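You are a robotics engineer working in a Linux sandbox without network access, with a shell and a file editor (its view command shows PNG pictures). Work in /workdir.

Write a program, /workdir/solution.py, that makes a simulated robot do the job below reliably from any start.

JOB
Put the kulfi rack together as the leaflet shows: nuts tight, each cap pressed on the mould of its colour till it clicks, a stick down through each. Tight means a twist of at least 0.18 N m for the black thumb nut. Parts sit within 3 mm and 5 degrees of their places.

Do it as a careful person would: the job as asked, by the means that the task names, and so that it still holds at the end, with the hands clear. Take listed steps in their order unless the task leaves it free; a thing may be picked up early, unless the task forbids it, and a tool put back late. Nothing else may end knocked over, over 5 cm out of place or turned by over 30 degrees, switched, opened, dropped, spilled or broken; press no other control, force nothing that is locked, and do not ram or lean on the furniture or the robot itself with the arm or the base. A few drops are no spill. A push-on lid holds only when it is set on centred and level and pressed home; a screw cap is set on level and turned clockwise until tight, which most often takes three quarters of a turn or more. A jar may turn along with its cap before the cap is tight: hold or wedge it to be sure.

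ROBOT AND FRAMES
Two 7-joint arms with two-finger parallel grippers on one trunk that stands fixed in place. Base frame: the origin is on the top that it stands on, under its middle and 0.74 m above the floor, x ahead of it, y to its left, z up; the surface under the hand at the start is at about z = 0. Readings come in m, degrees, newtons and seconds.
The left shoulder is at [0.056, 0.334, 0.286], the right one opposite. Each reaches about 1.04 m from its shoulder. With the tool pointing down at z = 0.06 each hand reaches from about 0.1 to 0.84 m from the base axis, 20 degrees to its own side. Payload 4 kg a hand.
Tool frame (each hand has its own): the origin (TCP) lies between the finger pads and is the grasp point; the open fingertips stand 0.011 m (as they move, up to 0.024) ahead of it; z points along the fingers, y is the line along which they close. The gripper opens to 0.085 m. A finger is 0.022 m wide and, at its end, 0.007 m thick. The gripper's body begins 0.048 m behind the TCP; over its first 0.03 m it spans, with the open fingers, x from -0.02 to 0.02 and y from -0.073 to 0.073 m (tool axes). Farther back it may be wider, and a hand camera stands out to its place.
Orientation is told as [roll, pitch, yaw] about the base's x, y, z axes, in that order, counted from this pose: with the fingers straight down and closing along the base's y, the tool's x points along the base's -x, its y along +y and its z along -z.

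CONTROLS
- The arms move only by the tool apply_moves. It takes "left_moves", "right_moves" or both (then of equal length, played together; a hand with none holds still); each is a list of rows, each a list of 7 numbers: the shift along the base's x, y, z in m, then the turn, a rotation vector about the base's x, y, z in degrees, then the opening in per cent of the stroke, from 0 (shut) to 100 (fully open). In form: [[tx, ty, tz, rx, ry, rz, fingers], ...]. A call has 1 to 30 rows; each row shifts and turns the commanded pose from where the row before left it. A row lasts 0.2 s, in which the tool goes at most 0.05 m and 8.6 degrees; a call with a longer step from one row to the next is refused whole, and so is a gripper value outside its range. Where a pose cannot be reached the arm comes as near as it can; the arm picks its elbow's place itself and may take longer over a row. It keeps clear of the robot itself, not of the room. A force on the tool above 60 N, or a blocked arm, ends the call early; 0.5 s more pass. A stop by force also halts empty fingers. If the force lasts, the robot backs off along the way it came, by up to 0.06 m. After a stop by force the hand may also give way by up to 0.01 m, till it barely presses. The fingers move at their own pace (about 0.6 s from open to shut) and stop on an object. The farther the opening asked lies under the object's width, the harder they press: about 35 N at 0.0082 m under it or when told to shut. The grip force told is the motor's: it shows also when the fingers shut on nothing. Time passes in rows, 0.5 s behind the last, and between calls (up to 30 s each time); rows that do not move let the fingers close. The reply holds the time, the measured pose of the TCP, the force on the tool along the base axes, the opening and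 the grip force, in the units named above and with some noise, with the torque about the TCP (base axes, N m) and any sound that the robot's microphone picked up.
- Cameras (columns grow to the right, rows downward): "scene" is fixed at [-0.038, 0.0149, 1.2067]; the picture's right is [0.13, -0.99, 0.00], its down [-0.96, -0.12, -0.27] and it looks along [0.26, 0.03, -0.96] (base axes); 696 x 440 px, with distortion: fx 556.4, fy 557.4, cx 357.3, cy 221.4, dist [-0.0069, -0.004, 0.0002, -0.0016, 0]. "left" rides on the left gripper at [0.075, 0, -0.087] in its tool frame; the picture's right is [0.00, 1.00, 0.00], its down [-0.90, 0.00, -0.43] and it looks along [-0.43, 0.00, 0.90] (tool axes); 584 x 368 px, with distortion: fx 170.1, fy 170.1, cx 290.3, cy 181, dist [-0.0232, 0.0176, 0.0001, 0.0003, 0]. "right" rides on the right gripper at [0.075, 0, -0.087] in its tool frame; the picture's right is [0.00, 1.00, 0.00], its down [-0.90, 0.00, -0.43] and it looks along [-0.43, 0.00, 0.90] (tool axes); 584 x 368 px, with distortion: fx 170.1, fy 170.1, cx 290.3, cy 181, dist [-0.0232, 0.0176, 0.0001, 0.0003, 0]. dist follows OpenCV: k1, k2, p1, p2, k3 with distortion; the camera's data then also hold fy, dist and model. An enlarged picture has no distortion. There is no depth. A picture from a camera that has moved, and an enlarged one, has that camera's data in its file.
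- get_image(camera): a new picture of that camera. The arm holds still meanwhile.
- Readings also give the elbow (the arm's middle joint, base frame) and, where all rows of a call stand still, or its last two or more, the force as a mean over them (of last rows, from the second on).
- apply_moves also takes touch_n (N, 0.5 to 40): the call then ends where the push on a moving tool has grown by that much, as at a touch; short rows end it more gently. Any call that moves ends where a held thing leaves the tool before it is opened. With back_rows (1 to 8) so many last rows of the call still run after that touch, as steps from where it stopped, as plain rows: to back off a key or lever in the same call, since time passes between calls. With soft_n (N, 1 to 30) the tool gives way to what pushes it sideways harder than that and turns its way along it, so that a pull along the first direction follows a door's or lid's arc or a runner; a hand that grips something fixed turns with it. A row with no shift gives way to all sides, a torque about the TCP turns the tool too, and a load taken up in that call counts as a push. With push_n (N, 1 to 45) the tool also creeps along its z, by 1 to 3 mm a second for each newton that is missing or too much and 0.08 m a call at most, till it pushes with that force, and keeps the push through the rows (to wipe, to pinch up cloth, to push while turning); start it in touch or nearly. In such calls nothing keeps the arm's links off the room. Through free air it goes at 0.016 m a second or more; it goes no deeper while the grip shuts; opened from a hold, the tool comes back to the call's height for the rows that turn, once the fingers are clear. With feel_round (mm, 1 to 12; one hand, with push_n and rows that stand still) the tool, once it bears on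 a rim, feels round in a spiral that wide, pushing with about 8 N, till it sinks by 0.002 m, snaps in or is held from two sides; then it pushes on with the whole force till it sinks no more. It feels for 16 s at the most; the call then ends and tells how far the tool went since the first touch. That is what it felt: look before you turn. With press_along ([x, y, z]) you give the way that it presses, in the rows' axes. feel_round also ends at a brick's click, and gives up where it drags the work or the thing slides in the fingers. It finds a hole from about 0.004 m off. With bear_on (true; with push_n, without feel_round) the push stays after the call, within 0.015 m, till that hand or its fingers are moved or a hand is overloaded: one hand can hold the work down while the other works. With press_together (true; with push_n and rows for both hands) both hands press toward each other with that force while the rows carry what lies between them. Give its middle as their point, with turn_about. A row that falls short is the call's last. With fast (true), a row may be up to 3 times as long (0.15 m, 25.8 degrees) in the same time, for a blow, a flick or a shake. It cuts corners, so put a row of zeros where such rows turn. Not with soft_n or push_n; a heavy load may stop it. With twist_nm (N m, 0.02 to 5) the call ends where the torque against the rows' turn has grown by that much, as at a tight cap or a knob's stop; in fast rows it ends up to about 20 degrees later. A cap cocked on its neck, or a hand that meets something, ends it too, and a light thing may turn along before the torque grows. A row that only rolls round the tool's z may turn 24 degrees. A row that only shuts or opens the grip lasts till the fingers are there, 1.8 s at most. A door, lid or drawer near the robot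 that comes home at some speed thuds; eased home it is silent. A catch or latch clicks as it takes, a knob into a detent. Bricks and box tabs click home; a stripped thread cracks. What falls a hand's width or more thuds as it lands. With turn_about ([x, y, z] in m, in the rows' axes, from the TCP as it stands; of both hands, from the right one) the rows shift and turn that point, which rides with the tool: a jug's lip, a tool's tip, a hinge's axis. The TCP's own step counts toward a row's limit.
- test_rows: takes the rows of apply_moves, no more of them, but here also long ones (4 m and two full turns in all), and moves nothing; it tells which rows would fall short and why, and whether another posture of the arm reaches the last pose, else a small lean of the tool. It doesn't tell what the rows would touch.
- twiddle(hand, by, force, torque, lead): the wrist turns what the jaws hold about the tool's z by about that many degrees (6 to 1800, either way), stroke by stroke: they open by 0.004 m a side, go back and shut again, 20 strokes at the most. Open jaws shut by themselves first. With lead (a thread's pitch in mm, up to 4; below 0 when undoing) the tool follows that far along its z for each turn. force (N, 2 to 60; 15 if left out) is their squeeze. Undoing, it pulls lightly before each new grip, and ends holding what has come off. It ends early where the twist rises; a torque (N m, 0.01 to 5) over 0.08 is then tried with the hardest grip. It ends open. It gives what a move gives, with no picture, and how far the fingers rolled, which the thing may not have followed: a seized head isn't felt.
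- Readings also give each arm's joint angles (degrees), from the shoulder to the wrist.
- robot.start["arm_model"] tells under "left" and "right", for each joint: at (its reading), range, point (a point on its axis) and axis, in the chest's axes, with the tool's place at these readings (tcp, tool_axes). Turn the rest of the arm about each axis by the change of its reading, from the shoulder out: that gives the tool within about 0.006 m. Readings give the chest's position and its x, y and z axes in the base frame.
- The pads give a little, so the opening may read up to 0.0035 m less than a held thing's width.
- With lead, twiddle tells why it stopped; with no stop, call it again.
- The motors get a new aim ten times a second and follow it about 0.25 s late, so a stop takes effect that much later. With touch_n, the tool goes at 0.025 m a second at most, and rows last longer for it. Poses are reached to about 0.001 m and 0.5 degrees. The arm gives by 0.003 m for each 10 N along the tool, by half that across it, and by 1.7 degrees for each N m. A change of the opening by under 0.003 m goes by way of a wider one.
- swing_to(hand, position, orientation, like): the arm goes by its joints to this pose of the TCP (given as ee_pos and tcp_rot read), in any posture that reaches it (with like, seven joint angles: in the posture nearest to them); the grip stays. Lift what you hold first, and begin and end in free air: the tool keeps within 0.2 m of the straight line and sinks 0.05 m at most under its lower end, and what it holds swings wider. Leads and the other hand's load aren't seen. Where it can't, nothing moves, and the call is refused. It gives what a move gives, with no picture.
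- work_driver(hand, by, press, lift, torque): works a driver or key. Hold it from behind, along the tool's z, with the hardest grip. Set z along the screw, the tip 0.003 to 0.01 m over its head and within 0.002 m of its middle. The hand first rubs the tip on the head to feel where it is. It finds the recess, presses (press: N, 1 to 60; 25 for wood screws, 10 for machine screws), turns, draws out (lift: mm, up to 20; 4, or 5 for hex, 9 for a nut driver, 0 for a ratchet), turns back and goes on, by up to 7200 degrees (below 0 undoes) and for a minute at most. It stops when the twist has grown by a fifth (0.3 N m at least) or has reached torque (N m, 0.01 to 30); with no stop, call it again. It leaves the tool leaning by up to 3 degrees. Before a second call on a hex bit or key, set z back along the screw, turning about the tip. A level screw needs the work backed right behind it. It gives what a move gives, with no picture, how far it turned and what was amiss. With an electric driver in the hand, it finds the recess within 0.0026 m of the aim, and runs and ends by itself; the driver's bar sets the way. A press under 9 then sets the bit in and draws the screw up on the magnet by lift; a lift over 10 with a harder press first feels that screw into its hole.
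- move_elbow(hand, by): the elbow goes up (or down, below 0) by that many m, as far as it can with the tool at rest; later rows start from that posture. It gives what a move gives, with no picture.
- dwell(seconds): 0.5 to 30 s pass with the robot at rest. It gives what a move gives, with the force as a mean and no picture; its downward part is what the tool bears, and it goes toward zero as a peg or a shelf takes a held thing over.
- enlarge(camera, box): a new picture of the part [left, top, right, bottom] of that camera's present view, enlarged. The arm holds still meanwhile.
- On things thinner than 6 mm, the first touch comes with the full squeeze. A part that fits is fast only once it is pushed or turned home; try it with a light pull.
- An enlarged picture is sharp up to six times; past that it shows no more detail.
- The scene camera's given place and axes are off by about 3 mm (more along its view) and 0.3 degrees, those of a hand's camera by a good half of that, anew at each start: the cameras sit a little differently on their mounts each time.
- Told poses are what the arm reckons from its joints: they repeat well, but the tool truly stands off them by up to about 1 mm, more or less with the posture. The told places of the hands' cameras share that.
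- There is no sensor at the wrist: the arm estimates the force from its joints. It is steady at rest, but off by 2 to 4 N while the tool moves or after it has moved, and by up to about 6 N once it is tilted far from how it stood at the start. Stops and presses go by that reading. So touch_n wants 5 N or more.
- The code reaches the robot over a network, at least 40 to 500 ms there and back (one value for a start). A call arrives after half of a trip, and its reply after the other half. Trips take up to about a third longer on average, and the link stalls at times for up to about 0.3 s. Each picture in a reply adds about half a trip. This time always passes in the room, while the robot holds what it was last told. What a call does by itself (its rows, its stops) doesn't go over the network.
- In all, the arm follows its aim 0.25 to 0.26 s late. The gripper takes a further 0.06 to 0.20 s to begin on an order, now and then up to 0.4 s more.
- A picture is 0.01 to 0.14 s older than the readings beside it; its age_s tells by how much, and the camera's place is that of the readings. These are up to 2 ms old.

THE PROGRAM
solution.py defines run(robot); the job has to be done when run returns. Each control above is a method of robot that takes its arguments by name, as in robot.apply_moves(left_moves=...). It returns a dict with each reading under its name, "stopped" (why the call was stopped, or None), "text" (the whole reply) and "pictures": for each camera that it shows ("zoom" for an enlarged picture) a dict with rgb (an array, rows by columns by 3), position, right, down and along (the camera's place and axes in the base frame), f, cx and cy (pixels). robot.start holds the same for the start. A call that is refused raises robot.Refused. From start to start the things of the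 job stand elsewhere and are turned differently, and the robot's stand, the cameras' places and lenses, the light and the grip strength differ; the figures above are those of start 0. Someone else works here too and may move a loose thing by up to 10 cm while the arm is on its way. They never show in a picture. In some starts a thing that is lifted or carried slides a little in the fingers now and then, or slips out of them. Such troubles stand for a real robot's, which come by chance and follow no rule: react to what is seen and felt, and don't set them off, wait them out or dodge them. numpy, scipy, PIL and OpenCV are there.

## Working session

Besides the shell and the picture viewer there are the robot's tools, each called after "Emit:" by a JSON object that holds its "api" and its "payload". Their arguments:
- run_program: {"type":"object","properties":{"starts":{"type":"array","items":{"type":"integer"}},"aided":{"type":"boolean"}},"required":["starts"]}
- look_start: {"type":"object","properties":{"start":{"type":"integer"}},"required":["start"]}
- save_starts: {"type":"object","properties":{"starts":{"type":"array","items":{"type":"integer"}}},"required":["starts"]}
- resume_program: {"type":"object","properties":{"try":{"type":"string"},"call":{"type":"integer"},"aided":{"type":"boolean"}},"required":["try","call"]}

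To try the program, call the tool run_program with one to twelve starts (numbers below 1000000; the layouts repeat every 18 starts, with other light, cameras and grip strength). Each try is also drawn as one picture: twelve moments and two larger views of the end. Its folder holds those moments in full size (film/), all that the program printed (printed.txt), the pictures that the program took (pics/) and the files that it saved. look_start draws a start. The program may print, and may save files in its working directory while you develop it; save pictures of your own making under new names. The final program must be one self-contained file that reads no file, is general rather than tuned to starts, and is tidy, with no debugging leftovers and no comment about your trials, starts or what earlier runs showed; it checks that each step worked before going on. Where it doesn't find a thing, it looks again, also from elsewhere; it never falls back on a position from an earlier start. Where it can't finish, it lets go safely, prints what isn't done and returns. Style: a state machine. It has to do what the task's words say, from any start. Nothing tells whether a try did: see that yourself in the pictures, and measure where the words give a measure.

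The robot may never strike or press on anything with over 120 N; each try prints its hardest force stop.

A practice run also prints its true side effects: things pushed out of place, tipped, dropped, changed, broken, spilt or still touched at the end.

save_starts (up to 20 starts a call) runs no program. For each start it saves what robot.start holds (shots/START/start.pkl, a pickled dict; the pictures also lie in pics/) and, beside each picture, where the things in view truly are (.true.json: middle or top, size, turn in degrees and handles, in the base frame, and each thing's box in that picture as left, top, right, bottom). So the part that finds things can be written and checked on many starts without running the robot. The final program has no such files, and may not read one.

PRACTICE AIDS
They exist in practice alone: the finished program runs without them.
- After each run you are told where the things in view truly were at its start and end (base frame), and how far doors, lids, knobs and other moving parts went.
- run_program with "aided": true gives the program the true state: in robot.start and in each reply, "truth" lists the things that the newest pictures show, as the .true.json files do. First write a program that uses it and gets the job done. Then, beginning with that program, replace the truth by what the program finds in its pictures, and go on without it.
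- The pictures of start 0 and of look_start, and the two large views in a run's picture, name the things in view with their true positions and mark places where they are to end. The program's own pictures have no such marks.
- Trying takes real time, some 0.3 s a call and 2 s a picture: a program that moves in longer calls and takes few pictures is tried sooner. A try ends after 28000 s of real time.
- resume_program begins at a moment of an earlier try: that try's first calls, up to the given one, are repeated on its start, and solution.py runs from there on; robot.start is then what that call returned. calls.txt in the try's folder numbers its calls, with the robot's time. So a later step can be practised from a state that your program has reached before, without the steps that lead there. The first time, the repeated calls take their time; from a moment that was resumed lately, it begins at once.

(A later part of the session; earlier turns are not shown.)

```bash
cd /workdir; cat src/10_base.py src/20_shapes.py src/25_body.py
```

```text
"""Puts the kulfi rack together: guide, thumb nuts, moulds, caps and sticks, in the leaflet's order.

Lengths are in metres and angles in degrees. Every part's frame has its origin in the middle of its
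foot and z along its axis; the rack's x runs along its row of moulds.
"""
from dataclasses import dataclass, field
from enum import Enum, auto
from functools import cached_property, lru_cache
from itertools import product

import cv2
import numpy as np
from scipy.ndimage import gaussian_filter1d
from scipy.spatial import ConvexHull
from scipy.spatial.transform import Rotation

# ---------------------------------------------------------------------------------------------- frames

X, Y, Z = np.eye(3)


def norm(v):
    return np.linalg.norm(v, axis=-1)


def unit(v):
    return v / np.maximum(norm(v), 1e-12)[..., None]


def turn(vector):
    """The rotation matrix of a rotation vector."""
    return Rotation.from_rotvec(vector, degrees=True).as_matrix()


def turn_vector(matrix):
    return Rotation.from_matrix(matrix).as_rotvec(degrees=True)


def angle_between(a, b):
    return np.degrees(np.arctan2(norm(np.cross(a, b)), np.dot(a, b)))


def turn_onto(a, b):
    """The least rotation that takes direction a to direction b."""
    axis = np.cross(a, b)
    return turn((unit(axis) if norm(axis) > 1e-9 else X) * angle_between(a, b))


def wrap(angle, period=360):
    return (angle + period / 2) % period - period / 2


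class Pose:
    """A rigid frame: origin p, and axes in the columns of R."""

    def __init__(self, p=(0, 0, 0), R=np.eye(3)):
        self.p, self.R = np.array(p, float), np.array(R, float)

    def __matmul__(self, other):
        return Pose(self.p + self.R @ other.p, self.R @ other.R)

    def __call__(self, points):
        return np.asarray(points) @ self.R.T + self.p

    def local(self, points):
        return (np.asarray(points) - self.p) @ self.R

    def shifted(self, by):
        return Pose(self.p + by, self.R)

    def at_height(self, z):
        return Pose([self.p[0], self.p[1], z], self.R)

    @property
    def inverse(self):
        return Pose(-self.p @ self.R, self.R.T)

    @property
    def axis(self):
        return self.R[:, 2]

    @property
    def tilt(self):
        return angle_between(self.axis, Z)

    @property
    def yaw(self):
        return np.degrees(np.arctan2(-self.R[0, 1], self.R[1, 1]))


def flat(x, y, z=0.0, yaw=0.0):
    return Pose([x, y, z], turn(Z * yaw))


def hand_axes(yaw, lean=0.0):
    """Tool axes for fingers pointing down, leaning about their closing line; above 0 the camera is on top."""
    return turn(Z * yaw) @ turn(Y * (180 + lean))


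# ---------------------------------------------------------------------------------------------- shapes

MM = 0.001
COLOURS = ("pink", "green", "orange", "blue")


def ring(radius, z, x=0.0):
    """A level circle, anticlockwise from above; like all outlines it is given in millimetres."""
    a = np.linspace(0, 2 * np.pi, 48, endpoint=False)
    return np.c_[x + radius * np.cos(a), radius * np.sin(a), np.full(len(a), z)] * MM


def oblong(half_x, half_y, z, x=0.0, y=0.0, corner=0.0):
    arcs = ring(corner, z)[::4 if corner else 12]
    signs = np.repeat([(1, 1, 0), (-1, 1, 0), (-1, -1, 0), (1, -1, 0)], len(arcs) // 4, axis=0)
    return arcs + (signs * (half_x, half_y, 0) + (x, y, 0)) * MM


def block(half_x, half_y, bottom, top, **place):
    return [oblong(half_x, half_y, z, **place) for z in (bottom, top)]


def dashes(loop, spacing):
    """Evenly spread short pieces of a closed line, each as its two ends."""
    closed = np.vstack([loop, loop[:1]])
    run = np.r_[0, np.cumsum(norm(np.diff(closed, axis=0)))]
    count = max(8, int(run[-1] / spacing))
    at = (np.arange(count)[:, None] + (0.3, 0.7)) * run[-1] / count
    return np.stack([np.interp(at, run, closed[:, k]) for k in range(3)], axis=-1)


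@dataclass(frozen=True)
class Hold:
    """A stretch of a part's axis that the fingers may close on."""
    low: float
    high: float
    width: float
    bite: float


@dataclass(eq=False)
class Shape:
    """Convex solids, each a stack of level outlines, and the edges that a camera can find on them."""
    solids: list
    lines: list = field(default_factory=list)  # edges on its upper faces
    grain: float = 2 * MM                      # the size of the details that a search goes by
    period: int = 0                            # the turn about z after which it looks the same; 0 if round
    holds: tuple = ()
    tilts: tuple = (0,)                        # the tilts at which it can rest

    @cached_property
    def corners(self):
        return np.vstack([np.vstack(solid) for solid in self.solids])

    @cached_property
    def middle(self):
        return Z * self.corners[:, 2].max() / 2

    @cached_property
    def radius(self):
        return norm(self.corners - self.middle).max()

    @cached_property
    def faces(self):
        hulls = [ConvexHull(np.vstack([loop[::max(1, len(loop) // 16)] for loop in solid])) for solid in self.solids]
        return [np.unique(hull.equations.round(6), axis=0) for hull in hulls]

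    @cached_property
    def marks(self):
        return np.vstack([np.zeros((0, 2, 3))] + [dashes(line, self.grain) for line in self.lines])

    @cached_property
    def skin(self):
        """Points all over its sides, for keeping clear of it."""
        loops = list(self.lines)
        for solid in self.solids:
            for lower, upper in zip(solid, solid[1:]):
                loops += list(np.linspace(lower, upper, 2 + int(norm(upper - lower).max() / (4 * self.grain))))
        return np.vstack([dashes(loop, 2 * self.grain).mean(axis=1) for loop in loops])

    def resting(self, x, y, floor, yaw=0.0, tilt=0.0):
        """Its pose with its middle over x, y and its lowest point on the floor."""
        R = turn(Z * yaw) @ turn(Y * tilt)
        return Pose([x, y, 0] - R @ self.middle, R).at_height(floor - (self.corners @ R[2]).min())


POSTS = (-125, 125)
SOCKETS = (-87, -29, 29, 87)
TRAY_FLOOR = 4 * MM

BASE = Shape(
    [block(140, 42, 0, 8)]
    + [[ring(r, low, x), ring(r, high, x)] for x in POSTS for r, low, high in ((6, 8, 49), (3, 49, 62.5))],
    [oblong(138.6, 40.5, 8)] + [line for x in SOCKETS for line in (ring(15.1, 8, x), ring(17.4, 12, x)[::-1])]
    + [ring(r, z, x) for x in POSTS for r, z in ((6, 49), (2, 62.5))],
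    grain=3 * MM, period=180)
GUIDE = Shape(
    [block(137, 28, 0, 4)],
    [oblong(137, 28, 4)] + [ring(20.55, 4, x)[::-1] for x in SOCKETS] + [ring(3.65, 4, x)[::-1] for x in POSTS],
    grain=3 * MM, period=180, holds=(Hold(0, 4 * MM, 56 * MM, 9 * MM),))
NUT = Shape(
    [[ring(12.6, 6), ring(12.6, 17), ring(11.6, 18)], [ring(7, 0), ring(7, 6)]],
    holds=(Hold(6 * MM, 18 * MM, 25.5 * MM, 10 * MM),), tilts=(0, 90, 180))
MOULD = Shape(
    [[ring(14.5, 0), ring(21.5, 60)], [ring(22.8, 60), ring(22.8, 69.5), ring(22.3, 70)]], [ring(20.8, 70)[::-1]],
    holds=(Hold(60 * MM, 70 * MM, 45.5 * MM, 16 * MM),), tilts=(0, 82, 180))
CAP = Shape(
    [[ring(26.3, 0), ring(26.3, 10.5), ring(24.8, 12)], [ring(9, 12), ring(9, 24)]],
    holds=(Hold(12 * MM, 24 * MM, 18 * MM, 10 * MM), Hold(0, 12 * MM, 53 * MM, 10 * MM)), tilts=(0, 90, 143, 180))
STICK = Shape(
    [[ring(2.5, 0), ring(2.5, 130)]],
    holds=(Hold(100 * MM, 130 * MM, 5 * MM, 22 * MM),), tilts=(0, 90))
RACK = Shape(
    BASE.solids + [block(137, 28, 49, 53)], BASE.lines + [line + Z * 49 * MM for line in GUIDE.lines],
    grain=3 * MM, period=180)
BLACK_TRAY = Shape(
    [block(140, 95, 0, 3)], [oblong(125, 79, 12, corner=20)], grain=3 * MM, period=180)
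BROWN_TRAY = Shape(
    [block(145, 95, 0, 3), block(78, 14, 4, 34, x=-50, y=13)] + [block(4, 26, 4, 19, x=x, y=-64) for x in (-58, 58)],
    [oblong(130, 79, 12, corner=20), oblong(78, 14, 34, x=-50, y=13)[::-1]], grain=3 * MM, period=360)
LEAFLET = Shape(
    [[oblong(210, 96, 0), oblong(210, 1, 265, y=90)]],
    [np.vstack([oblong(210, 1, 265, y=90)[[3, 2]], oblong(210, 96, 0)[[2, 3]]])], grain=6 * MM, period=360)
MOUNTS = Shape(
    [[ring(48, 0), ring(48, 70)], block(86, 30, 70, 105, x=-14), [ring(25, 105, 20), ring(35, 700, 20)]]
    + [[ring(50, z, 60) + Y * y for z in (0, 340)] for y in (-0.33, 0.33)], grain=4 * MM)


@dataclass(eq=False)
class Thing:
    shape: Shape
    look: str
    pose: Pose = None   # where it was last seen
    found: bool = False  # whether it is believed to be there still

    @property
    def middle(self):
        return self.pose(self.shape.middle)


@dataclass(eq=False)
class Seat:
    """A part's place in the rack."""
    name: str
    shape: Shape
    look: str
    place: Pose
    below: "Seat" = None  # the seat whose part this one rests on, where that is not the rack itself
    part: Thing = None
    done: bool = False
    tries: int = 0


def leaflet_seats():
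    """The seats in the order of the leaflet's steps."""
    def at(x, z):
        return Pose([x * MM, 0, z * MM])

    guide = Seat("guide", GUIDE, "bright", at(0, 49))
    nuts = [Seat(f"{end} nut", NUT, "black", at(x, 53)) for end, x in zip(("first", "second"), POSTS)]
    moulds = [Seat(f"{colour} mould", MOULD, colour, at(x, 8)) for colour, x in zip(COLOURS, SOCKETS)]
    caps = [Seat(f"{mould.look} cap", CAP, mould.look, at(x, 70), mould) for mould, x in zip(moulds, SOCKETS)]
    sticks = [Seat(f"stick in the {cap.name}", STICK, "bamboo", at(x, 12), cap) for cap, x in zip(caps, SOCKETS)]
    return [guide] + nuts + moulds + caps + sticks


# ------------------------------------------------------------------------------------- the robot's body

SIDES = {"left": 1, "right": -1}
STROKE = 0.085
UPPER_ARM, FOREARM, HAND_LENGTH = 0.4208, 0.3143, 0.3095
EYE = Pose([0.075, 0, -0.087], turn(Y * -25.4) @ turn(Z * 90))


def shoulder(side):
    return np.array([0.06, 0.332 * SIDES[side], 0.286])


def fingertip(width):
    """How far the fingertips stand ahead of the TCP at an opening."""
    link = 0.05715
    return np.sqrt(link ** 2 - (width / 2 - 0.0055) ** 2) - 0.0326


def hand_boxes(width):
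    """The hand as boxes in the tool frame: their lower and upper corners, and a padding round each."""
    gap, tip = width / 2 / MM, fingertip(width) / MM
    finger = [((-11, gap, tip - 38), (11, gap + 7.5, tip)),
              ((-11, gap, tip - 45), (11, gap + 15, tip - 15)),
              ((-20, gap, tip - 60), (20, gap + 32, tip - 36)),
              ((-20, min(gap, 25), -85), (20, 73, tip - 55))]
    other_finger = [((x0, -y1, z0), (x1, -y0, z1)) for (x0, y0, z0), (x1, y1, z1) in finger]
    palm = ((-20, -40, -78), (20, 40, -42))
    fittings = [((-55, -20, -116), (104, 20, -74)), ((0, -45, -155), (85, 45, -132))]
    wrist = ((0, 0, -310), (0, 0, -115))
    boxes = np.array(finger + other_finger + [palm] + fittings + [wrist]) * MM
    return boxes[:, 0], boxes[:, 1], np.r_[np.zeros(len(boxes) - 1), 45 * MM]


def pads(width):
    """The finger pads as a shape in the tool frame."""
    gap, tip = width / 2 / MM, fingertip(width) / MM
    profile = [(11, 14)] + [(6 + 5 * np.cos(a), 5 - 5 * np.sin(a)) for a in np.linspace(0, np.pi / 2, 7)]
    return Shape([[oblong(half, 3.27, tip - back, y=side * (gap + 3.27)) for half, back in profile] for side in (-1, 1)],
                 grain=MM)


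def tool_pose(readings, side):
    R = Rotation.from_euler("xyz", readings[side + "_tcp_rot"], degrees=True).as_matrix()
    return Pose(readings[side + "_ee_pos"], R @ hand_axes(0))


def robot_solids(readings, camera):
    """Clouds of points whose hulls cover what the robot hides from one of its cameras."""
    ball = unit(np.array([step for step in product((-1, 0, 1), repeat=3) if any(step)], float)) * 0.052
    for side in SIDES:
        tool = tool_pose(readings, side)
        joints = [shoulder(side) * (1, 1, 0.15), shoulder(side), readings[side + "_elbow"], tool(-Z * HAND_LENGTH)]
        if side != camera:
            joints.append(tool(-Z * 0.115))
        for start, end in zip(joints, joints[1:]):
            yield (np.linspace(start, end, 12)[:, None] + ball).reshape(-1, 3)
        for low, high, _ in zip(*hand_boxes(readings[side + "_width"])):
            if side != camera or low[2] > EYE.p[2]:
                yield tool(list(product(*zip(low - MM, high + MM))))
```

```bash
cd /workdir; cat src/30_vision.py src/40_table.py
```

```text
# ---------------------------------------------------------------------------------------------- vision

# Each look's hue in degrees, its tolerance, and the range of saturation over which it sets in.
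HUES = {"pink": (-8, 30, 0.15, 0.4), "orange": (65, 24, 0.35, 0.7), "green": (160, 38, 0.2, 0.42),
        "blue": (232, 30, 0.3, 0.6), "bamboo": (78, 22, 0.1, 0.3)}
AREA = np.array([[-0.08, -0.88], [0.76, 0.88]])
PAD_DEPTH = 0.115  # how far the finger pads, on which a hand's camera is trued, are ahead of it


def level(value, knee):
    """Rises from 0 toward 1 and is half way at the knee."""
    value = np.maximum(value, 0)
    return value / (value + knee)


class View:
    """An undistorted picture with its camera's pose."""

    def __init__(self, picture, side, correction, covers=()):
        self.side = side
        self.rgb = np.float32(picture["rgb"]) / 255
        axes = Rotation.from_matrix(np.transpose([picture[k] for k in ("right", "down", "along")])).as_matrix()
        self.camera = correction @ Pose(picture["position"], axes)
        self.f, self.centre = picture["f"], np.array([picture["cx"], picture["cy"]])
        self.clear = self.without(np.pad(np.ones_like(self.rgb[3:-3, 3:-3, 0]), 3), covers)
        self.cache = {}

    def without(self, mask, solids):
        """The mask, less what these clouds of points cover."""
        mask = mask.copy()
        for points in solids:
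            points = points[self.depth(points) > 0.02]
            if len(points):
                cv2.fillConvexPoly(mask, cv2.convexHull(np.int32(self.project(points).round())), 0)
        return mask

    def depth(self, points):
        return (points - self.camera.p) @ self.camera.axis

    def project(self, points):
        local = self.camera.local(points)
        return local[..., :2] / np.maximum(local[..., 2:], MM) * self.f + self.centre

    @staticmethod
    def read(image, pixels):
        return cv2.remap(image, np.float32(pixels).clip(-9, 9999), None, cv2.INTER_LINEAR)

    def shows(self, points):
        return (self.read(self.clear, self.project(points)[None])[0] > 0.9) & (self.depth(points) > 0.02)

    @cached_property
    def logs(self):
        return np.log(cv2.GaussianBlur(self.rgb, (0, 0), 0.7) + 0.04)

    def likeness(self, look):
        """A picture that is high where a thing of that look shows, by about 1 over its surroundings."""
        if look not in self.cache:
            r, g, b = cv2.split(self.logs)
            if look in HUES:
                hue, tolerance, dull, strong = HUES[look]
                saturation, angle = cv2.cartToPolar((r - g) * 0.707, (r + g - 2 * b) * 0.408, angleInDegrees=True)
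                self.cache[look] = (np.clip((saturation - dull) / (strong - dull), 0, 1)
                                    * np.clip(2 - 2 * np.abs(wrap(angle - hue)) / tolerance, 0, 1)
                                    * (0.4 + np.exp(cv2.max(cv2.max(r, g), b))))
            else:
                self.cache[look] = {"bright": g, "dark": -g, "black": 2 * np.clip(b - r, -0.3, 0.15) - g}[look]
        return self.cache[look]

    def slopes(self, look, blur):
        """The gradients, across and down, of the three colours and the likeness."""
        key = look, max(0, round(np.log2(blur / 0.8)))
        if key not in self.cache:
            sigma = 0.8 * 2 ** key[1]
            smooth = cv2.GaussianBlur(np.dstack([self.rgb, self.likeness(look)]), (0, 0), sigma)
            self.cache[key] = [cv2.Sobel(smooth, -1, *order, ksize=1, scale=1.5 * sigma) for order in ((1, 0), (0, 1))]
        return self.cache[key]

    def edge_at(self, look, blur, pixels, outward):
        """Across each row's outward direction: the contrast, how clean an edge it is, and how the likeness drops."""
        across, down = (self.read(image, pixels) for image in self.slopes(look, blur))
        nx, ny = np.float32(outward.T)[:, :, None, None]
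        normal, along = across * nx + down * ny, across * ny - down * nx
        contrast = norm(normal[..., :3])
        return contrast, level(contrast - 1.5 * norm(along[..., :3]), 0.02), level(-normal[..., 3], 0.05)


def ray_hits(faces, eye, points, beyond):
    """Which of the rays from the eye to the points, drawn out to `beyond` times their length, pass through a solid."""
    slope = (points - eye) @ faces[:, :3].T + 1e-12
    crossing = -(faces[:, :3] @ eye + faces[:, 3] + 0.2 * MM) / slope
    return np.where(slope < 0, crossing, 0).max(axis=1) < np.where(slope > 0, crossing, beyond).min(axis=1)


def marks_from(eye, shape):
    """The dashes of a shape's lines that show from a point of its frame; the look lies to the left of each."""
    hidden = [ray_hits(faces, eye, shape.marks.mean(axis=1), 1) for faces in shape.faces]
    return shape.marks[~np.any(hidden, axis=0)]


def silhouette_from(eye, shape):
    """The dashes along a round shape's silhouette; flat shapes go by their lines alone."""
    found = [np.zeros((0, 2, 3))]
    sight = Pose(eye, turn_onto(Z, shape.middle - eye))
    for k, solid in enumerate([] if shape.period else map(np.vstack, shape.solids)):
        local = sight.local(solid)
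        rim = cv2.convexHull(np.float32(local[:, :2] / local[:, 2:]), clockwise=True, returnPoints=False)
        pieces = dashes(solid[rim.ravel()], shape.grain / 2)
        for faces in shape.faces[:k] + shape.faces[k + 1:]:
            pieces = pieces[~ray_hits(faces, eye, pieces.mean(axis=1), 2)]
        found.append(pieces)
    return np.vstack(found)


def visible_edges(thing, pose, views, others):
    """For each view that shows some: the points on the thing's edges, and their outward directions in the picture."""
    for view in views:
        eye = pose.local(view.camera.p)
        pieces = pose(np.vstack([marks_from(eye, thing.shape), silhouette_from(eye, thing.shape)]))
        pieces = pieces[view.shows(pieces.mean(axis=1))] if len(pieces) else pieces
        sight = unit(pose(thing.shape.middle) - view.camera.p)
        for other in others:
            if norm(np.cross(other.middle - view.camera.p, sight)) < other.shape.radius + thing.shape.radius:
                for faces in other.shape.faces:
                    local = other.pose.local(pieces.mean(axis=1))
                    pieces = pieces[~ray_hits(faces, other.pose.local(view.camera.p), local, 1)]
        if len(pieces) >= 10:
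            along = unit(np.diff(view.project(pieces), axis=1)[:, 0])
            yield view, pieces.mean(axis=1), along[:, ::-1] * (-1, 1)


def pixel_rates(view, points, frame):
    """How the points' pixels move with a shift (per metre) or a turn (per degree) on the frame's axes."""
    motions = list(frame.R.T) + [np.radians(np.cross(axis, points - frame.p)) for axis in frame.R.T]
    return np.stack([view.project(points + 1e-5 * m) - view.project(points) for m in motions], axis=-1) * 1e5


@dataclass
class Match:
    pose: Pose
    support: float = 0.0  # from 0 to 1: how well the pictures bear out the edges that should show
    shown: int = 0        # how many points on its edges should show


def fit(thing, start, views, shift, swing, others=(), frame=None):
    """Lays a thing's edges on those in the pictures; it may shift (mm) and swing (degrees) so far on the frame's axes."""
    frame = frame or Pose(start(thing.shape.middle))
    slack = np.r_[np.multiply(shift, MM), swing] + 1e-6

    def moved(by):
        return frame @ Pose(by[:3], turn(by[3:6])) @ frame.inverse @ start

    sweep = slack * np.repeat([1, np.radians(thing.shape.radius) / 2], 3)
    step = 0.7 * MM
    while np.prod(2 * np.round(sweep / step) + 1) > 1500:
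        step *= 1.15
    counts = np.round(sweep / step).astype(int)
    trials = np.array(list(product(*(range(-n, n + 1) for n in counts)))) / np.maximum(counts, 1)
    scores = np.zeros(len(trials))
    for view, points, outward in visible_edges(thing, start, views, others):
        points, outward = (values[::1 + len(values) // 80] for values in (points, outward))
        pixels = view.project(points)[:, None] + (pixel_rates(view, points, frame) @ (trials * slack).T).swapaxes(1, 2)
        scale = view.f / view.depth(points).mean()
        _, clean, drop = view.edge_at(thing.look, 0.4 * step * scale, pixels, outward)
        scores += (clean * (0.3 + 0.7 * drop)).sum(axis=0)

    # Each hand's camera may also be turned a little on its mount: two more unknowns for each.
    change = np.r_[slack * trials[np.argmax(scores * (1 - 0.03 * norm(trials) ** 2))], np.zeros(4)]
    firmness = np.diag(9 / np.r_[slack, np.full(4, 0.8)] ** 2)
    for tolerance in np.geomspace(max(step, 1.5 * MM), 0.3 * MM, 4):
        peaks = [edge_peaks(thing.look, tolerance, frame, change, *seen)
                 for seen in visible_edges(thing, moved(change), views, others)]
        if not peaks:
            return Match(start)
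        rates, offsets, strengths = map(np.concatenate, zip(*peaks))
        rows = np.arange(len(rates))
        for _ in range(8):
            pull = strengths * np.exp(-0.5 * (offsets - (rates @ change)[:, None]) ** 2)
            best = pull.argmax(axis=1)
            weighted = rates.T * pull[rows, best] * 40 / len(rows)
            change = np.linalg.solve(weighted @ rates + firmness, weighted @ offsets[rows, best])
    return Match(moved(change), pull[rows, best].sum() / (len(rows) + 10), len(rows))


def edge_peaks(look, tolerance, frame, change, view, points, outward):
    """The edges beside each point: how the point moves across them, their offsets (in tolerances) and strengths."""
    depth = view.depth(points)
    width = max(1.0, tolerance * view.f / depth.mean())
    swivel = outward * (np.radians(view.f) * (1 - PAD_DEPTH / depth))[:, None]
    rates = np.hstack([np.einsum("ni,nik->nk", outward, pixel_rates(view, points, frame))]
                      + [swivel * (side == view.side) for side in SIDES]) / width
    offsets = np.linspace(-3, 3, 19) + (rates[:, 6:] @ change[6:])[:, None]
    pixels = view.project(points)[:, None] + outward[:, None] * offsets[..., None] * width
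    contrast, clean, drop = view.edge_at(look, width / 3, pixels, outward)
    before, here, after = contrast[:, :-2], contrast[:, 1:-1], contrast[:, 2:]
    crest = (here > before) & (here >= after)
    between = crest * (after - before) / np.maximum(4 * here - 2 * before - 2 * after, 1e-9) / 3
    return (rates, offsets[:, 1:-1] + between + (rates[:, :6] @ change[:6])[:, None],
            (clean * (0.3 + 0.7 * drop))[:, 1:-1] * crest)


def plan_view(views, masks, look, z, cell):
    """The views' likeness, laid together on a level plane; its rows run along x and its columns along y."""
    xs, ys = (np.arange(low, high, cell, dtype=np.float32) for low, high in AREA.T)
    total = np.zeros((len(xs), len(ys), 2), np.float32)
    for view, mask in zip(views, masks):
        lens = np.array([[view.f, 0, view.centre[0]], [0, view.f, view.centre[1]], [0, 0, 1]])
        plane = np.c_[Y * cell, X * cell, np.r_[AREA[0], z] - view.camera.p]
        layers = cv2.GaussianBlur(np.dstack([view.likeness(look) * mask, mask]), (0, 0),
                                  0.4 * cell * view.f / view.camera.p[2])
        laid = cv2.warpPerspective(layers, lens @ view.camera.R.T @ plane, (len(ys), len(xs)),
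                                   flags=cv2.INTER_LINEAR | cv2.WARP_INVERSE_MAP)
        dx, dy, dz = (np.float32(a - b) for a, b in zip((xs[:, None], ys, z), view.camera.p))
        ahead = dx * view.camera.axis[0] + dy * view.camera.axis[1] + dz * view.camera.axis[2] > 0
        total += laid * (ahead / (dx ** 2 + dy ** 2 + dz ** 2))[..., None]
    return np.where(total[..., 1] > 0.1, total[..., 0] / np.maximum(total[..., 1], 0.1), np.nan)


def search(thing, tilt, floor, views, others, count):
    """The likeliest poses, at most `count`, of a thing that rests at this tilt anywhere on the table."""
    shape, cell = thing.shape, thing.shape.grain
    rest = shape.resting(0, 0, floor, 0, tilt)
    pieces = rest((marks_from if shape.period else silhouette_from)(rest.local(Z * 5), shape))
    pieces = pieces[np.linspace(0, len(pieces) - 1, 48 if shape.period else 24).astype(int)]
    points, outward = pieces.mean(axis=1), unit(np.cross(pieces[:, 1] - pieces[:, 0], Z))
    heights = np.round(points[:, 2] / (2 * cell)) * 2 * cell
    margin = int(shape.radius / cell) + 3
    covers = [other.pose(np.vstack([dashes(loop, 4 * MM)[:, 0] for loop in solid]))
              for other in others for solid in other.shape.solids if other.pose(solid[-1])[:, 2].max() > floor + 0.01]
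    masks = [view.without(view.clear, covers) for view in views]
    maps = {z: np.pad(plan_view(views, masks, thing.look, z, cell), margin, constant_values=np.nan)
            for z in set(heights)}

    def shifted(z, offset):
        i, j = np.round(offset[:2] / cell).astype(int)
        return maps[z][margin + i:i - margin, margin + j:j - margin]

    span = 360 if 0 < tilt < 180 else shape.period
    best = best_yaw = np.zeros_like(shifted(heights[0], np.zeros(2)))
    for yaw in np.linspace(0, span, 1 + int(np.radians(span) * shape.radius / (2 * cell)), endpoint=False):
        R, score = turn(Z * yaw), np.zeros_like(best)
        for z, point, out in zip(heights, points @ R.T, outward @ R.T * 1.3 * cell):
            drop = np.clip(shifted(z, point - out) - shifted(z, point + out), -0.4, 0.4)
            score += cv2.patchNaNs(drop, 0)
        best_yaw, best = np.where(score > best, yaw, best_yaw), np.maximum(score, best)
    poses = []
    while len(poses) < count and best.max() > 0.05 * len(points):
        i, j = np.unravel_index(best.argmax(), best.shape)
        poses.append(shape.resting(*(AREA[0] + (i * cell, j * cell)), floor, best_yaw[i, j], tilt))
        cv2.circle(best, (int(j), int(i)), 9, 0, -1)
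    return poses


# ------------------------------------------------------------------------------------ what stands where

SEEN, PLAIN = 0.3, 0.5  # the support at which a thing counts as seen, and at which it is beyond doubt


def follow_up(thing, start, views, others=(), reach=8):
    """Fits a resting thing near a pose, keeping its height and tilt nearly as they are."""
    if thing.shape is STICK:
        swing = (5, 5, 5)
    elif thing.shape.period and not thing.shape.holds:
        swing = (0.2, 0.2, 3)
    else:
        upright = abs(wrap(start.tilt, 180)) < 1
        swing = (0.3, 0.3, 3 * bool(thing.shape.period)) if upright else (6, 6, 10)
    return fit(thing, start, views, (reach, reach, 3), swing, others)


class Table:
    """The things on the table, as far as the cameras have shown them."""

    def __init__(self):
        self.rack = Thing(BASE, "bright")
        self.trays = [Thing(BLACK_TRAY, "dark"), Thing(BROWN_TRAY, "dark")]
        # The things of one group can be taken for each other, so they are searched for together.
        self.groups = [[Thing(LEAFLET, "bright")], [self.rack, Thing(GUIDE, "bright")], self.trays]
        self.groups += [[Thing(CAP, colour), Thing(MOULD, colour)] for colour in COLOURS]
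        self.groups += [[Thing(STICK, "bamboo") for _ in SOCKETS], [Thing(NUT, "black") for _ in POSTS]]
        self.seats = leaflet_seats()

    @property
    def things(self):
        return [thing for group in self.groups for thing in group]

    def others(self, *left_out):
        return [thing for thing in self.things if thing.found and thing not in left_out]

    def fitted(self):
        return [seat.part for seat in self.seats if seat.part]

    def loose_for(self, seat):
        return [t for t in self.things if (t.shape, t.look) == (seat.shape, seat.look) and t not in self.fitted()]

    def floor(self, point):
        """The height of the table, tray or base plate under a point."""
        for thing, height in [(tray, TRAY_FLOOR) for tray in self.trays] + [(self.rack, 8 * MM)]:
            if thing.pose and np.all(np.abs(thing.pose.local(point)[:2]) < thing.shape.corners.max(axis=0)[:2]):
                return height
        return 0.0

    def goal(self, seat):
        """Where the seat's part belongs now."""
        goal = self.rack.pose @ seat.place
        if seat.below:
            bearer = seat.below.part
            goal.p[:2] = bearer.pose(bearer.shape.middle * 2)[:2]
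        return goal

    def note(self, thing, pose):
        if thing is self.rack:
            # The base looks the same from both ends: its first socket is taken to be the one on the robot's left.
            if abs(wrap(pose.yaw - (thing.pose.yaw if thing.pose else -100))) > 90:
                pose = pose @ flat(0, 0, yaw=180)
            for part in self.fitted():
                part.pose = pose @ thing.pose.inverse @ part.pose
        thing.pose, thing.found = pose, True

    def join_guide(self, guide):
        """From here on, base and guide are one thing to the cameras."""
        self.rack.shape = RACK
        self.groups = [[thing for thing in group if thing is not guide] for group in self.groups]

    def review(self, views, near=None):
        """Checks that the loose things are where they were, and searches for those that are not."""
        for thing in self.others(*self.fitted()):
            if near is None or norm((thing.middle - near)[:2]) < 0.15 + thing.shape.radius:
                match = follow_up(thing, thing.pose, views, self.others(thing), reach=5)
                if match.shown * thing.shape.grain > 5 * thing.shape.radius and match.support < 0.7 * SEEN:
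                    thing.found = False
        for group in self.groups:
            missing = [thing for thing in group if not thing.found and (thing.pose or near is None)]
            self.locate(missing, views, fallen=False)
            self.locate([thing for thing in missing if not thing.found], views, fallen=True)

    def locate(self, missing, views, fallen):
        """Searches the views for these things, upright only or however they may have come to rest."""
        offers = []
        for thing in {thing.shape: thing for thing in missing}.values():
            floors = [0.02 if thing.shape is GUIDE else 0.0]
            floors += [0.053] if fallen and thing.shape.holds and self.rack.shape is RACK else []
            for tilt, floor in product(thing.shape.tilts if fallen else (0,), floors):
                for pose in search(thing, tilt, floor, views, self.others(), len(missing) + 2):
                    if thing.shape.holds and not floor:
                        pose = pose.shifted(Z * self.floor(pose(thing.shape.middle)))
                    for yaw in (0, 180) if thing.shape.period == 360 else (0,):
                        offers.append((thing.shape, follow_up(thing, pose @ flat(0, 0, yaw=yaw), views, self.others())))
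        for shape, match in sorted(offers, key=lambda offer: -offer[1].support):
            takers = [thing for thing in missing if thing.shape is shape and not thing.found]
            if takers and match.support > (SEEN if fallen else PLAIN) and self.vacant(takers[0], match.pose):
                self.note(takers[0], match.pose)

    def vacant(self, thing, pose):
        """Whether no other thing of that look is known to be at this place."""
        room = 0.012 if thing.shape is STICK else thing.shape.radius * (0.5 if thing.shape.period else 1.2)
        return all(norm(other.middle - pose(thing.shape.middle)) > room
                   for other in self.others(thing) if other.look == thing.look)
```

```bash
cd /workdir; cat dev/v.py dev/t2.py dev/lib0.py dev/room.py dev/grid.py; ls runs/016_start11 runs/016_start3 runs/009_start12 runs/015_start12 | head -150
```

```text
import glob,pickle,time,sys
for f in sorted(glob.glob('/workdir/src/*.py')): exec(compile(open(f).read(),f,'exec'))
np.set_printoptions(precision=4,suppress=True,linewidth=200)
def load(f,off=None,cover=True):
    p=pickle.load(open(f,'rb')); st=p['state']
    cam=min(SIDES,key=lambda s:norm(tool_pose(st,s)(EYE.p)-p['position']))
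    if p['position'][2]>.8: cam='scene'
    corr=Pose() if cam=='scene' or off is None else Pose(tool_pose(st,cam).R@off[cam])
    v=View(p,cam,corr,robot_solids(st,cam) if cover else ()); v.p=p; v.cam=cam; return v
def draw(view,items,scale=1,others=()):
    im=cv2.resize(np.uint8(view.rgb*255*(0.6+0.4*view.clear[...,None])+(1-view.clear[...,None])*[0,0,50]),None,fx=scale,fy=scale,interpolation=cv2.INTER_CUBIC)
    for t,pose in items:
        for v,pts,out in visible_edges(t,pose,[view],[o for o in others if o is not t]):
            for u in (v.project(pts)+.5)*scale-.5: cv2.circle(im,tuple(int(round(x)) for x in u),0,(255,0,0) if t.look not in('pink','orange') else (0,255,255),-1)
    return im
def save(ims,n=3,f='/workdir/dev/g.png'):
    h=max(i.shape[0] for i in ims); w=max(i.shape[1] for i in ims); W=np.zeros((h*((len(ims)+n-1)//n),w*min(n,len(ims)),3),np.uint8)
    for k,i in enumerate(ims): W[k//n*h:k//n*h+i.shape[0],k%n*w:k%n*w+i.shape[1]]=i
    cv2.imwrite(f,W[...,::-1])
def offsets(d):
    off={}
    for h in SIDES:
        ps=[pickle.load(open(f'/workdir/runs/{d}/f_{h}100_{s}.pkl','rb')) for s in(-1,1)]
        off[h]=-fit(Thing(pads(ps[0]['state'][h+'_width']),'dark'),Pose(),[View(p,h,tool_pose(p['state'],h).inverse) for p in ps],(6,6,6),(0,0,0)).pose.p
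    return off
def ortho(v,frame,z,hx,hy,res=.5,tick=20):
    xs=np.arange(-hx,hx,res); ys=np.arange(hy,-hy,-res); G=np.stack([*np.meshgrid(xs,ys),np.full((len(ys),len(xs)),z)],-1)*MM
    im=np.uint8(v.read(v.rgb,v.project(frame(G)))**.8*255).copy()
    for x in range(-hx//tick*tick,hx,tick):
        cv2.putText(im,str(x),(int((x+hx)/res),10),0,.33,(255,255,0))
        for y in range(-hy//tick*tick,hy,tick): cv2.drawMarker(im,(int((x+hx)/res),int((hy-y)/res)),(255,0,0),cv2.MARKER_CROSS,5)
    for y in range(-hy//tick*tick,hy,tick): cv2.putText(im,str(y),(0,int((hy-y)/res)),0,.33,(255,255,0))
    return im
exec(open('/workdir/dev/v.py').read())
NM={v:k for k,v in globals().items() if isinstance(v,Shape)}
ims=[]
for d in sys.argv[1:]:
    off=offsets(d)
    views=[load(f,off) for f in sorted(glob.glob(f'runs/{d}/s_*.pkl'))]
    T={(t['name'],tuple(t['centre'])):t for v in views for t in v.p['truth']}
    tb=Table(); t0=time.time(); tb.review(views); print(d,time.time()-t0)
    for t in tb.things:
        if not t.found: print('  MISSING',NM[t.shape],t.look); continue
        k=min(T,key=lambda k:norm(t.middle-k[1])); m=follow_up(t,t.pose,views,tb.others(t))
        print('  ',NM[t.shape],t.look,round(m.support,2),m.shown,round(t.pose.tilt),k[0],((t.middle-k[1])/MM).round(1))
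    ims+=[draw(views[k],[(t,t.pose) for t in tb.others()],1,tb.others()) for k in(0,1,5)]
save(ims)
import numpy as np, pickle, time
from scipy.spatial.transform import Rotation as Rot
R0=np.diag([-1.,1.,-1.])
def rot_of(rpy): return Rot.from_euler('xyz',rpy,degrees=True).as_matrix()@R0
def down(yaw): return rot_of([0,0,yaw])
class B:
    def __init__(s,robot):
        s.r=robot; s.st=dict(robot.start); s.grip={h:min(100,s.st[h+'_width']/0.085*100) if s.st[h+'_gripper_force']<5 else 0 for h in('left','right')}; s.n=0; s.log=[]; s.cp={h:s.pos(h) for h in s.grip}; s.cR={h:s.R(h) for h in s.grip}
    def up(s,r):
        for k,v in r.items():
            if k!='pictures': s.st[k]=v
        return r
    def pos(s,h): return np.array(s.st[h+'_ee_pos'])
    def R(s,h): return rot_of(s.st[h+'_tcp_rot'])
    def show(s,h,tag,r):
        extra=[l for l in r['text'].split('\n') if not l.startswith(('left_','right_','chest','t:','right joints','left joints'))]
        print(tag,'t',s.st['t'],s.st[h+'_ee_pos'],s.st[h+'_tcp_rot'],'F',s.st[h+'_contact_force'],'T',s.st[h+'_ft_torque'],'w',s.st[h+'_width'],s.st[h+'_gripper_force'],extra)
    def rows(s,h,rows,**kw):
        r=s.up(s.r.apply_moves(**{h+'_moves':[[float(x) for x in q] for q in rows]},**kw)); return r
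    def go(s,h,p=None,R=None,g=None,step=0.04,turn=None,tag='go',hold=0,**kw):
        if g is not None: s.grip[h]=g
        d=np.zeros(3) if p is None else np.array(p)-s.cp[h]
        rv=np.zeros(3) if R is None else Rot.from_matrix(R@s.cR[h].T).as_rotvec(degrees=True)
        if turn is not None: rv=np.array([0,0,turn])
        n=int(max(1,np.ceil(np.linalg.norm(d)/step),np.ceil(np.linalg.norm(rv)/8.4)))
        rows=[list(d/n)+list(rv/n)+[s.grip[h]]]*n+[[0]*6+[s.grip[h]]]*hold
        for i in range(0,len(rows),30):
            r=s.rows(h,rows[i:i+30],**kw)
            if r['stopped']: break
        s.cp[h]=s.cp[h]+d; s.cR[h]=Rot.from_rotvec(rv,degrees=True).as_matrix()@s.cR[h]
        if r['stopped'] or 'push_n' in kw or 'soft_n' in kw: s.sync(h)
        if tag: s.show(h,tag,r)
        return r
    def sync(s,h): s.cp[h]=s.pos(h); s.cR[h]=s.R(h)
    def fine(s,h,p,R,tol=0.0004,tag='fine'):
        s.go(h,p,R,tag='')
        for k in range(8):
            e=np.array(p)-s.pos(h); rv=Rot.from_matrix(R@s.R(h).T).as_rotvec(degrees=True)
            if np.linalg.norm(e[:2])<tol and np.linalg.norm(rv)<0.2: break
            s.go(h,s.cp[h]+0.6*e,Rot.from_rotvec(rv*0.6,degrees=True).as_matrix()@s.cR[h],tag='')
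        print(tag,k,np.round(e*1000,1),np.round(rv,1),s.st[h+'_contact_force'])
    def tr(s,name,cam='scene'):
        r=s.r.get_image(camera=cam); o=things(r['truth'],name); print('  TRUE',[(t['centre'],t['yaw'],t['tilt'],t['foot_top_z']) for t in o]); return o
    def pic(s,cam,name,box=None):
        r=s.r.get_image(camera=cam) if box is None else s.r.enlarge(camera=cam,box=[float(b) for b in box])
        p=dict(list(r['pictures'].values())[0]); p['state']={k:v for k,v in s.st.items() if k not in('pictures','arm_model')}; p['truth']=r.get('truth')
        if 'truth' in r: s.st['truth']=r['truth']
        pickle.dump(p,open(name+'.pkl','wb')); return p
    def zoom(s,h,name,P,rad):
        R=s.R(h); c=s.pos(h)+R@[0.075,0,-0.087]
        C=R@np.array([[0,1,0],[-.9033,0,-.429],[-.429,0,.9033]]).T
        v=C.T@(np.array(P)-c); u=170.1*v[:2]/v[2]+[290.3,181]; r=max(31,170.1*rad/v[2])
        return s.pic(h,name,[max(0,u[0]-r),max(0,u[1]-r),min(584,u[0]+r),min(368,u[1]+r)])
def things(t,name):
    t=t['things'] if isinstance(t,dict) else t
    return [x for x in t if name in x['name']]
def Rz(a): return Rot.from_euler('z',a,degrees=True).as_matrix()
def Ry(a): return Rot.from_euler('y',a,degrees=True).as_matrix()
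def lean(yaw,l): return down(yaw)@Ry(l)
def natural(h,p,R):
    s=1 if h=='left' else -1
    w=np.array(p)-R[:,2]*0.3095-[0.06,0.33*s,0.286]; d=np.linalg.norm(w); a,b=.4208,.3143
    q4=np.degrees(np.arccos((d*d-a*a-b*b)/(2*a*b))); az=np.degrees(np.arctan2(w[1],w[0]))
    q2=np.degrees(np.arccos(w[2]/d)-np.arccos((a*a+d*d-b*b)/(2*a*d)))
    M=(Rz(az)@Ry(q2+q4)).T@R@np.diag([-1,-1,1.])
    q5,q6,q7=Rot.from_matrix(M).as_euler('ZYZ',degrees=True)
    return [float(x) for x in(-s*az,q2,0,q4,s*q5,q6,s*q7)]
def swing(b,h,p,R):
    q=natural(h,p,R)
    r=b.up(b.r.swing_to(hand=h,position=[float(x) for x in p],orientation=[float(x) for x in Rot.from_matrix(R@R0).as_euler('xyz',degrees=True)],like=q))
    b.cp[h]=np.array(p,float); b.cR[h]=R
    print('swing',b.st['t'],np.round(q),b.st[h+'_joint angles'],np.round((b.pos(h)-p)*1000,1),r['stopped'])
def run(robot):
    b=B(robot)
    for h,s in(('left',1),('right',-1)):
        p=b.pos(h); b.go(h,[.3,p[1],p[2]])
    b.go('left',[.3,.3,.14]); b.go('left',[.25,.55,.14],down(60))
    b.go('right',[.3,-.15,.26])
    h='right'
    # fingers along +y, camera underneath
    def ax(d):
        z=np.array(d,float); z/=np.linalg.norm(z); x=np.array([0,0,-1.]); x-=z*(x@z); x/=np.linalg.norm(x); return np.c_[x,np.cross(z,x),z]
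    for k,(p,d) in enumerate((([.25,-.4,.35],[.3,1,0]),([.3,-.25,.4],[0,1,-.3]),([.35,-.6,.35],[1,.2,0]),([.35,-.75,.35],[1,-.4,0]))):
        try: swing(b,h,np.array(p),ax(d))
        except Exception as e: print('refused',e); continue
        b.pic(h,f'r{k}',[0,0,584,368])
import sys,pickle
from PIL import Image, ImageDraw
out=sys.argv[1]; n=int(sys.argv[2]); fs=sys.argv[3:]
ims=[Image.fromarray(pickle.load(open(f,'rb'))['rgb']) if f.endswith('pkl') else Image.open(f).convert('RGB') for f in fs]
w=max(i.width for i in ims);h=max(i.height for i in ims)
W=Image.new('RGB',(w*n,h*((len(ims)+n-1)//n)))
for k,i in enumerate(ims):
    ImageDraw.Draw(i).text((3,3),fs[k].split('/')[-1],fill='red')
    W.paste(i,((k%n)*w,(k//n)*h))
W.save(out)
runs/009_start12:
b0_a.pkl
b0_b.pkl
b1_a.pkl
b1_b.pkl
b2_a.pkl
b2_b.pkl
b3_a.pkl
b3_b.pkl
calls.txt
f_left0_0.pkl
f_left100_-1.pkl
f_left100_1.pkl
f_left50_-1.pkl
f_left50_1.pkl
f_right0_0.pkl
f_right100_-1.pkl
f_right100_1.pkl
f_right50_-1.pkl
f_right50_1.pkl
film
film.png
g0_a.pkl
g0_b.pkl
g1_a.pkl
g1_b.pkl
g2_a.pkl
g2_b.pkl
g3_a.pkl
g3_b.pkl
gp0.pkl
gp1.pkl
gp2.pkl
gp3.pkl
h0.pkl
h1.pkl
n0.pkl
n1.pkl
n2.pkl
n3.pkl
oi0.pkl
oi1.pkl
oi2.pkl
oi3.pkl
p0.pkl
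p1.pkl
p2.pkl
p3.pkl
pics
printed.txt
solution.py

runs/015_start12:
calls.txt
film
film.png
pics
printed.txt
solution.py

runs/016_start11:
calls.txt
f_left0_0.pkl
f_left100_-1.pkl
f_left100_1.pkl
f_right0_0.pkl
f_right100_-1.pkl
f_right100_1.pkl
film
film.png
pics
printed.txt
s_left0.pkl
s_left1.pkl
s_left2.pkl
s_left3.pkl
s_right0.pkl
s_right1.pkl
s_right2.pkl
s_right3.pkl
sc0.pkl
solution.py

runs/016_start3:
calls.txt
f_left0_0.pkl
f_left100_-1.pkl
f_left100_1.pkl
f_right0_0.pkl
f_right100_-1.pkl
f_right100_1.pkl
film
film.png
pics
printed.txt
s_left0.pkl
s_left1.pkl
s_left2.pkl
s_left3.pkl
s_right0.pkl
s_right1.pkl
s_right2.pkl
s_right3.pkl
sc0.pkl
solution.py
```

View /workdir/start0/pics/000_scene.png

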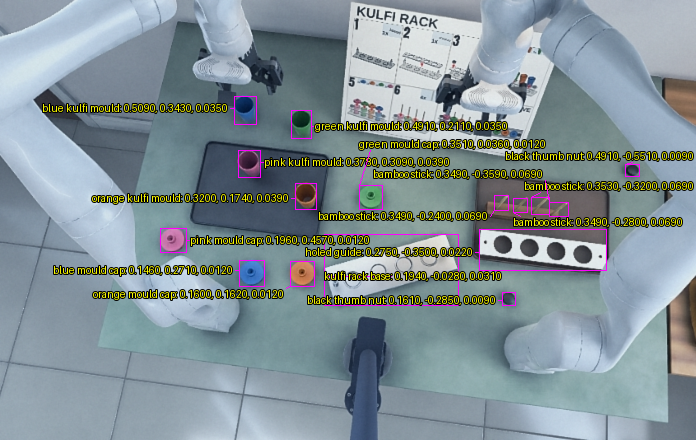

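```bash
cd /workdir; time python dev/t2.py 016_start3 016_start6 016_start11
```

```text
016_start3 28.335364818572998
   LEAFLET bright 0.61 190 0 kulfi rack base [200.8 -14.  101.2]
   BASE bright 0.74 663 0 kulfi rack base [ 1.2 -0.  -0.3]
   GUIDE bright 0.89 644 0 holed guide [-0.4 -0.5 -0.1]
   BLACK_TRAY dark 0.64 775 0 orange mould cap [-34.2  48.1 -14.2]
   BROWN_TRAY dark 0.66 717 0 bamboo stick [-11.1  10.3 -51.4]
   CAP pink 0.68 522 0 pink mould cap [ 0.3 -0.   0. ]
   MOULD pink 0.45 643 0 pink kulfi mould [ 1.9  1.1 -0.2]
   CAP green 0.71 372 0 green mould cap [ 1.9  1.  -0.6]
   MOULD green 0.5 813 0 green kulfi mould [ 1.2 -0.  -0.1]
   CAP orange 0.73 558 0 orange mould cap [ 1.2  0.7 -0.1]
   MOULD orange 0.5 313 0 orange kulfi mould [1.6 0.  0.1]
   CAP blue 0.81 493 0 blue mould cap [ 2.5  0.7 -0.2]
   MOULD blue 0.6 930 0 blue kulfi mould [ 1.3  0.8 -0.2]
   STICK bamboo 0.55 207 1 bamboo stick [-1.3  4.4  0. ]
   STICK bamboo 0.22 691 90 holed guide [-218.8 -355.   -19.3]
   STICK bamboo 0.37 692 90 holed guide [-218.9 -448.   -19.3]
   STICK bamboo 0.22 787 90 holed guide [-218.8 -378.   -19.3]
   NUT black 0.79 262 0 black thumb nut [-0.8 -0.2 -0.3]
   NUT black 0.77 202 0 black thumb nut [-1.5 -1.1 -0.4]
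016_start6 30.132343292236328
   LEAFLET bright 0.61 325 0 kulfi rack base [220.2 -94.6 101.6]
   BASE bright 0.74 1114 0 kulfi rack base [-0.9 -1.5  0.5]
   GUIDE bright 0.88 1206 0 holed guide [-1.4 -2.7 -0.4]
   BLACK_TRAY dark 0.7 964 0 blue mould cap [ 53.8  25.3 -14.4]
   BROWN_TRAY dark 0.51 1240 0 bamboo stick [-10.9   8.  -52.1]
   CAP pink 0.85 590 0 pink mould cap [-0.9 -1.5 -0.4]
   MOULD pink 0.48 588 0 pink kulfi mould [-0.2 -1.7 -0.1]
   CAP green 0.7 534 0 green mould cap [-0.7 -1.6 -0.4]
   MOULD green 0.63 535 0 green kulfi mould [-0.2 -1.6  0.1]
   CAP orange 0.73 432 0 orange mould cap [-0.9 -2.1  0.3]
   MOULD orange 0.66 1200 0 orange kulfi mould [-0.3 -1.8  0.2]
   CAP blue 0.74 372 0 blue mould cap [-0.6 -2.  -0.2]
   MOULD blue 0.45 628 0 blue kulfi mould [-1.7 -1.2 -0.4]
   STICK bamboo 0.57 415 1 bamboo stick [-2.4 -2.2 -0.1]
   STICK bamboo 0.51 575 1 bamboo stick [-1.8 -1.2 -0.1]
   STICK bamboo 0.44 586 1 bamboo stick [-1.7 -1.6 -0.1]
   STICK bamboo 0.39 285 89 holed guide [-219.2 -438.9  -19.2]
   NUT black 0.55 303 0 black thumb nut [-1.2 -1.9 -0.4]
   NUT black 0.5 303 180 black thumb nut [-0.7 -0.8  0.1]
016_start11 24.718597650527954
   LEAFLET bright 0.55 190 0 kulfi rack base [199.2   1.8 101.5]
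   BASE bright 0.62 486 0 kulfi rack base [ 0.1 -0.6  1.1]
   GUIDE bright 0.86 1007 0 holed guide [-0.8  0.  -0.2]
   BLACK_TRAY dark 0.59 823 0 pink mould cap [ 58.    0.1 -13.8]
   BROWN_TRAY dark 0.51 1032 0 bamboo stick [-11.3  10.6 -51.9]
   CAP pink 0.69 436 0 pink mould cap [ 0.6 -3.5 -0.1]
  MISSING MOULD pink
   CAP green 0.69 716 0 green mould cap [ 1.6 -2.8 -0.3]
   MOULD green 0.43 576 0 green kulfi mould [ 1.3 -2.5 -0.1]
   CAP orange 0.78 744 0 orange mould cap [ 0.7 -3.4  0. ]
   MOULD orange 0.4 654 0 orange kulfi mould [ 2.1 -3.5 -0.3]
   CAP blue 0.74 338 0 blue mould cap [ 1.8 -3.3  0. ]
   MOULD blue 0.48 1197 0 blue kulfi mould [ 1.5 -1.3 -0.1]
   STICK bamboo 0.58 414 1 bamboo stick [-1.9  1.1 -0.2]
   STICK bamboo 0.57 414 1 bamboo stick [-0.8  0.9 -0.1]
   STICK bamboo 0.51 414 0 bamboo stick [-1.8  0.4 -0.2]
   STICK bamboo 0.41 688 90 black thumb nut [ -75.4 -401.5   -6.1]
   NUT black 0.68 155 0 black thumb nut [ 0.6 -0.4 -0.1]
   NUT black 0.42 202 180 black thumb nut [-0.5  1.3  0. ]
real	1m31.876s
user	1m35.313s
sys	0m1.912s
```

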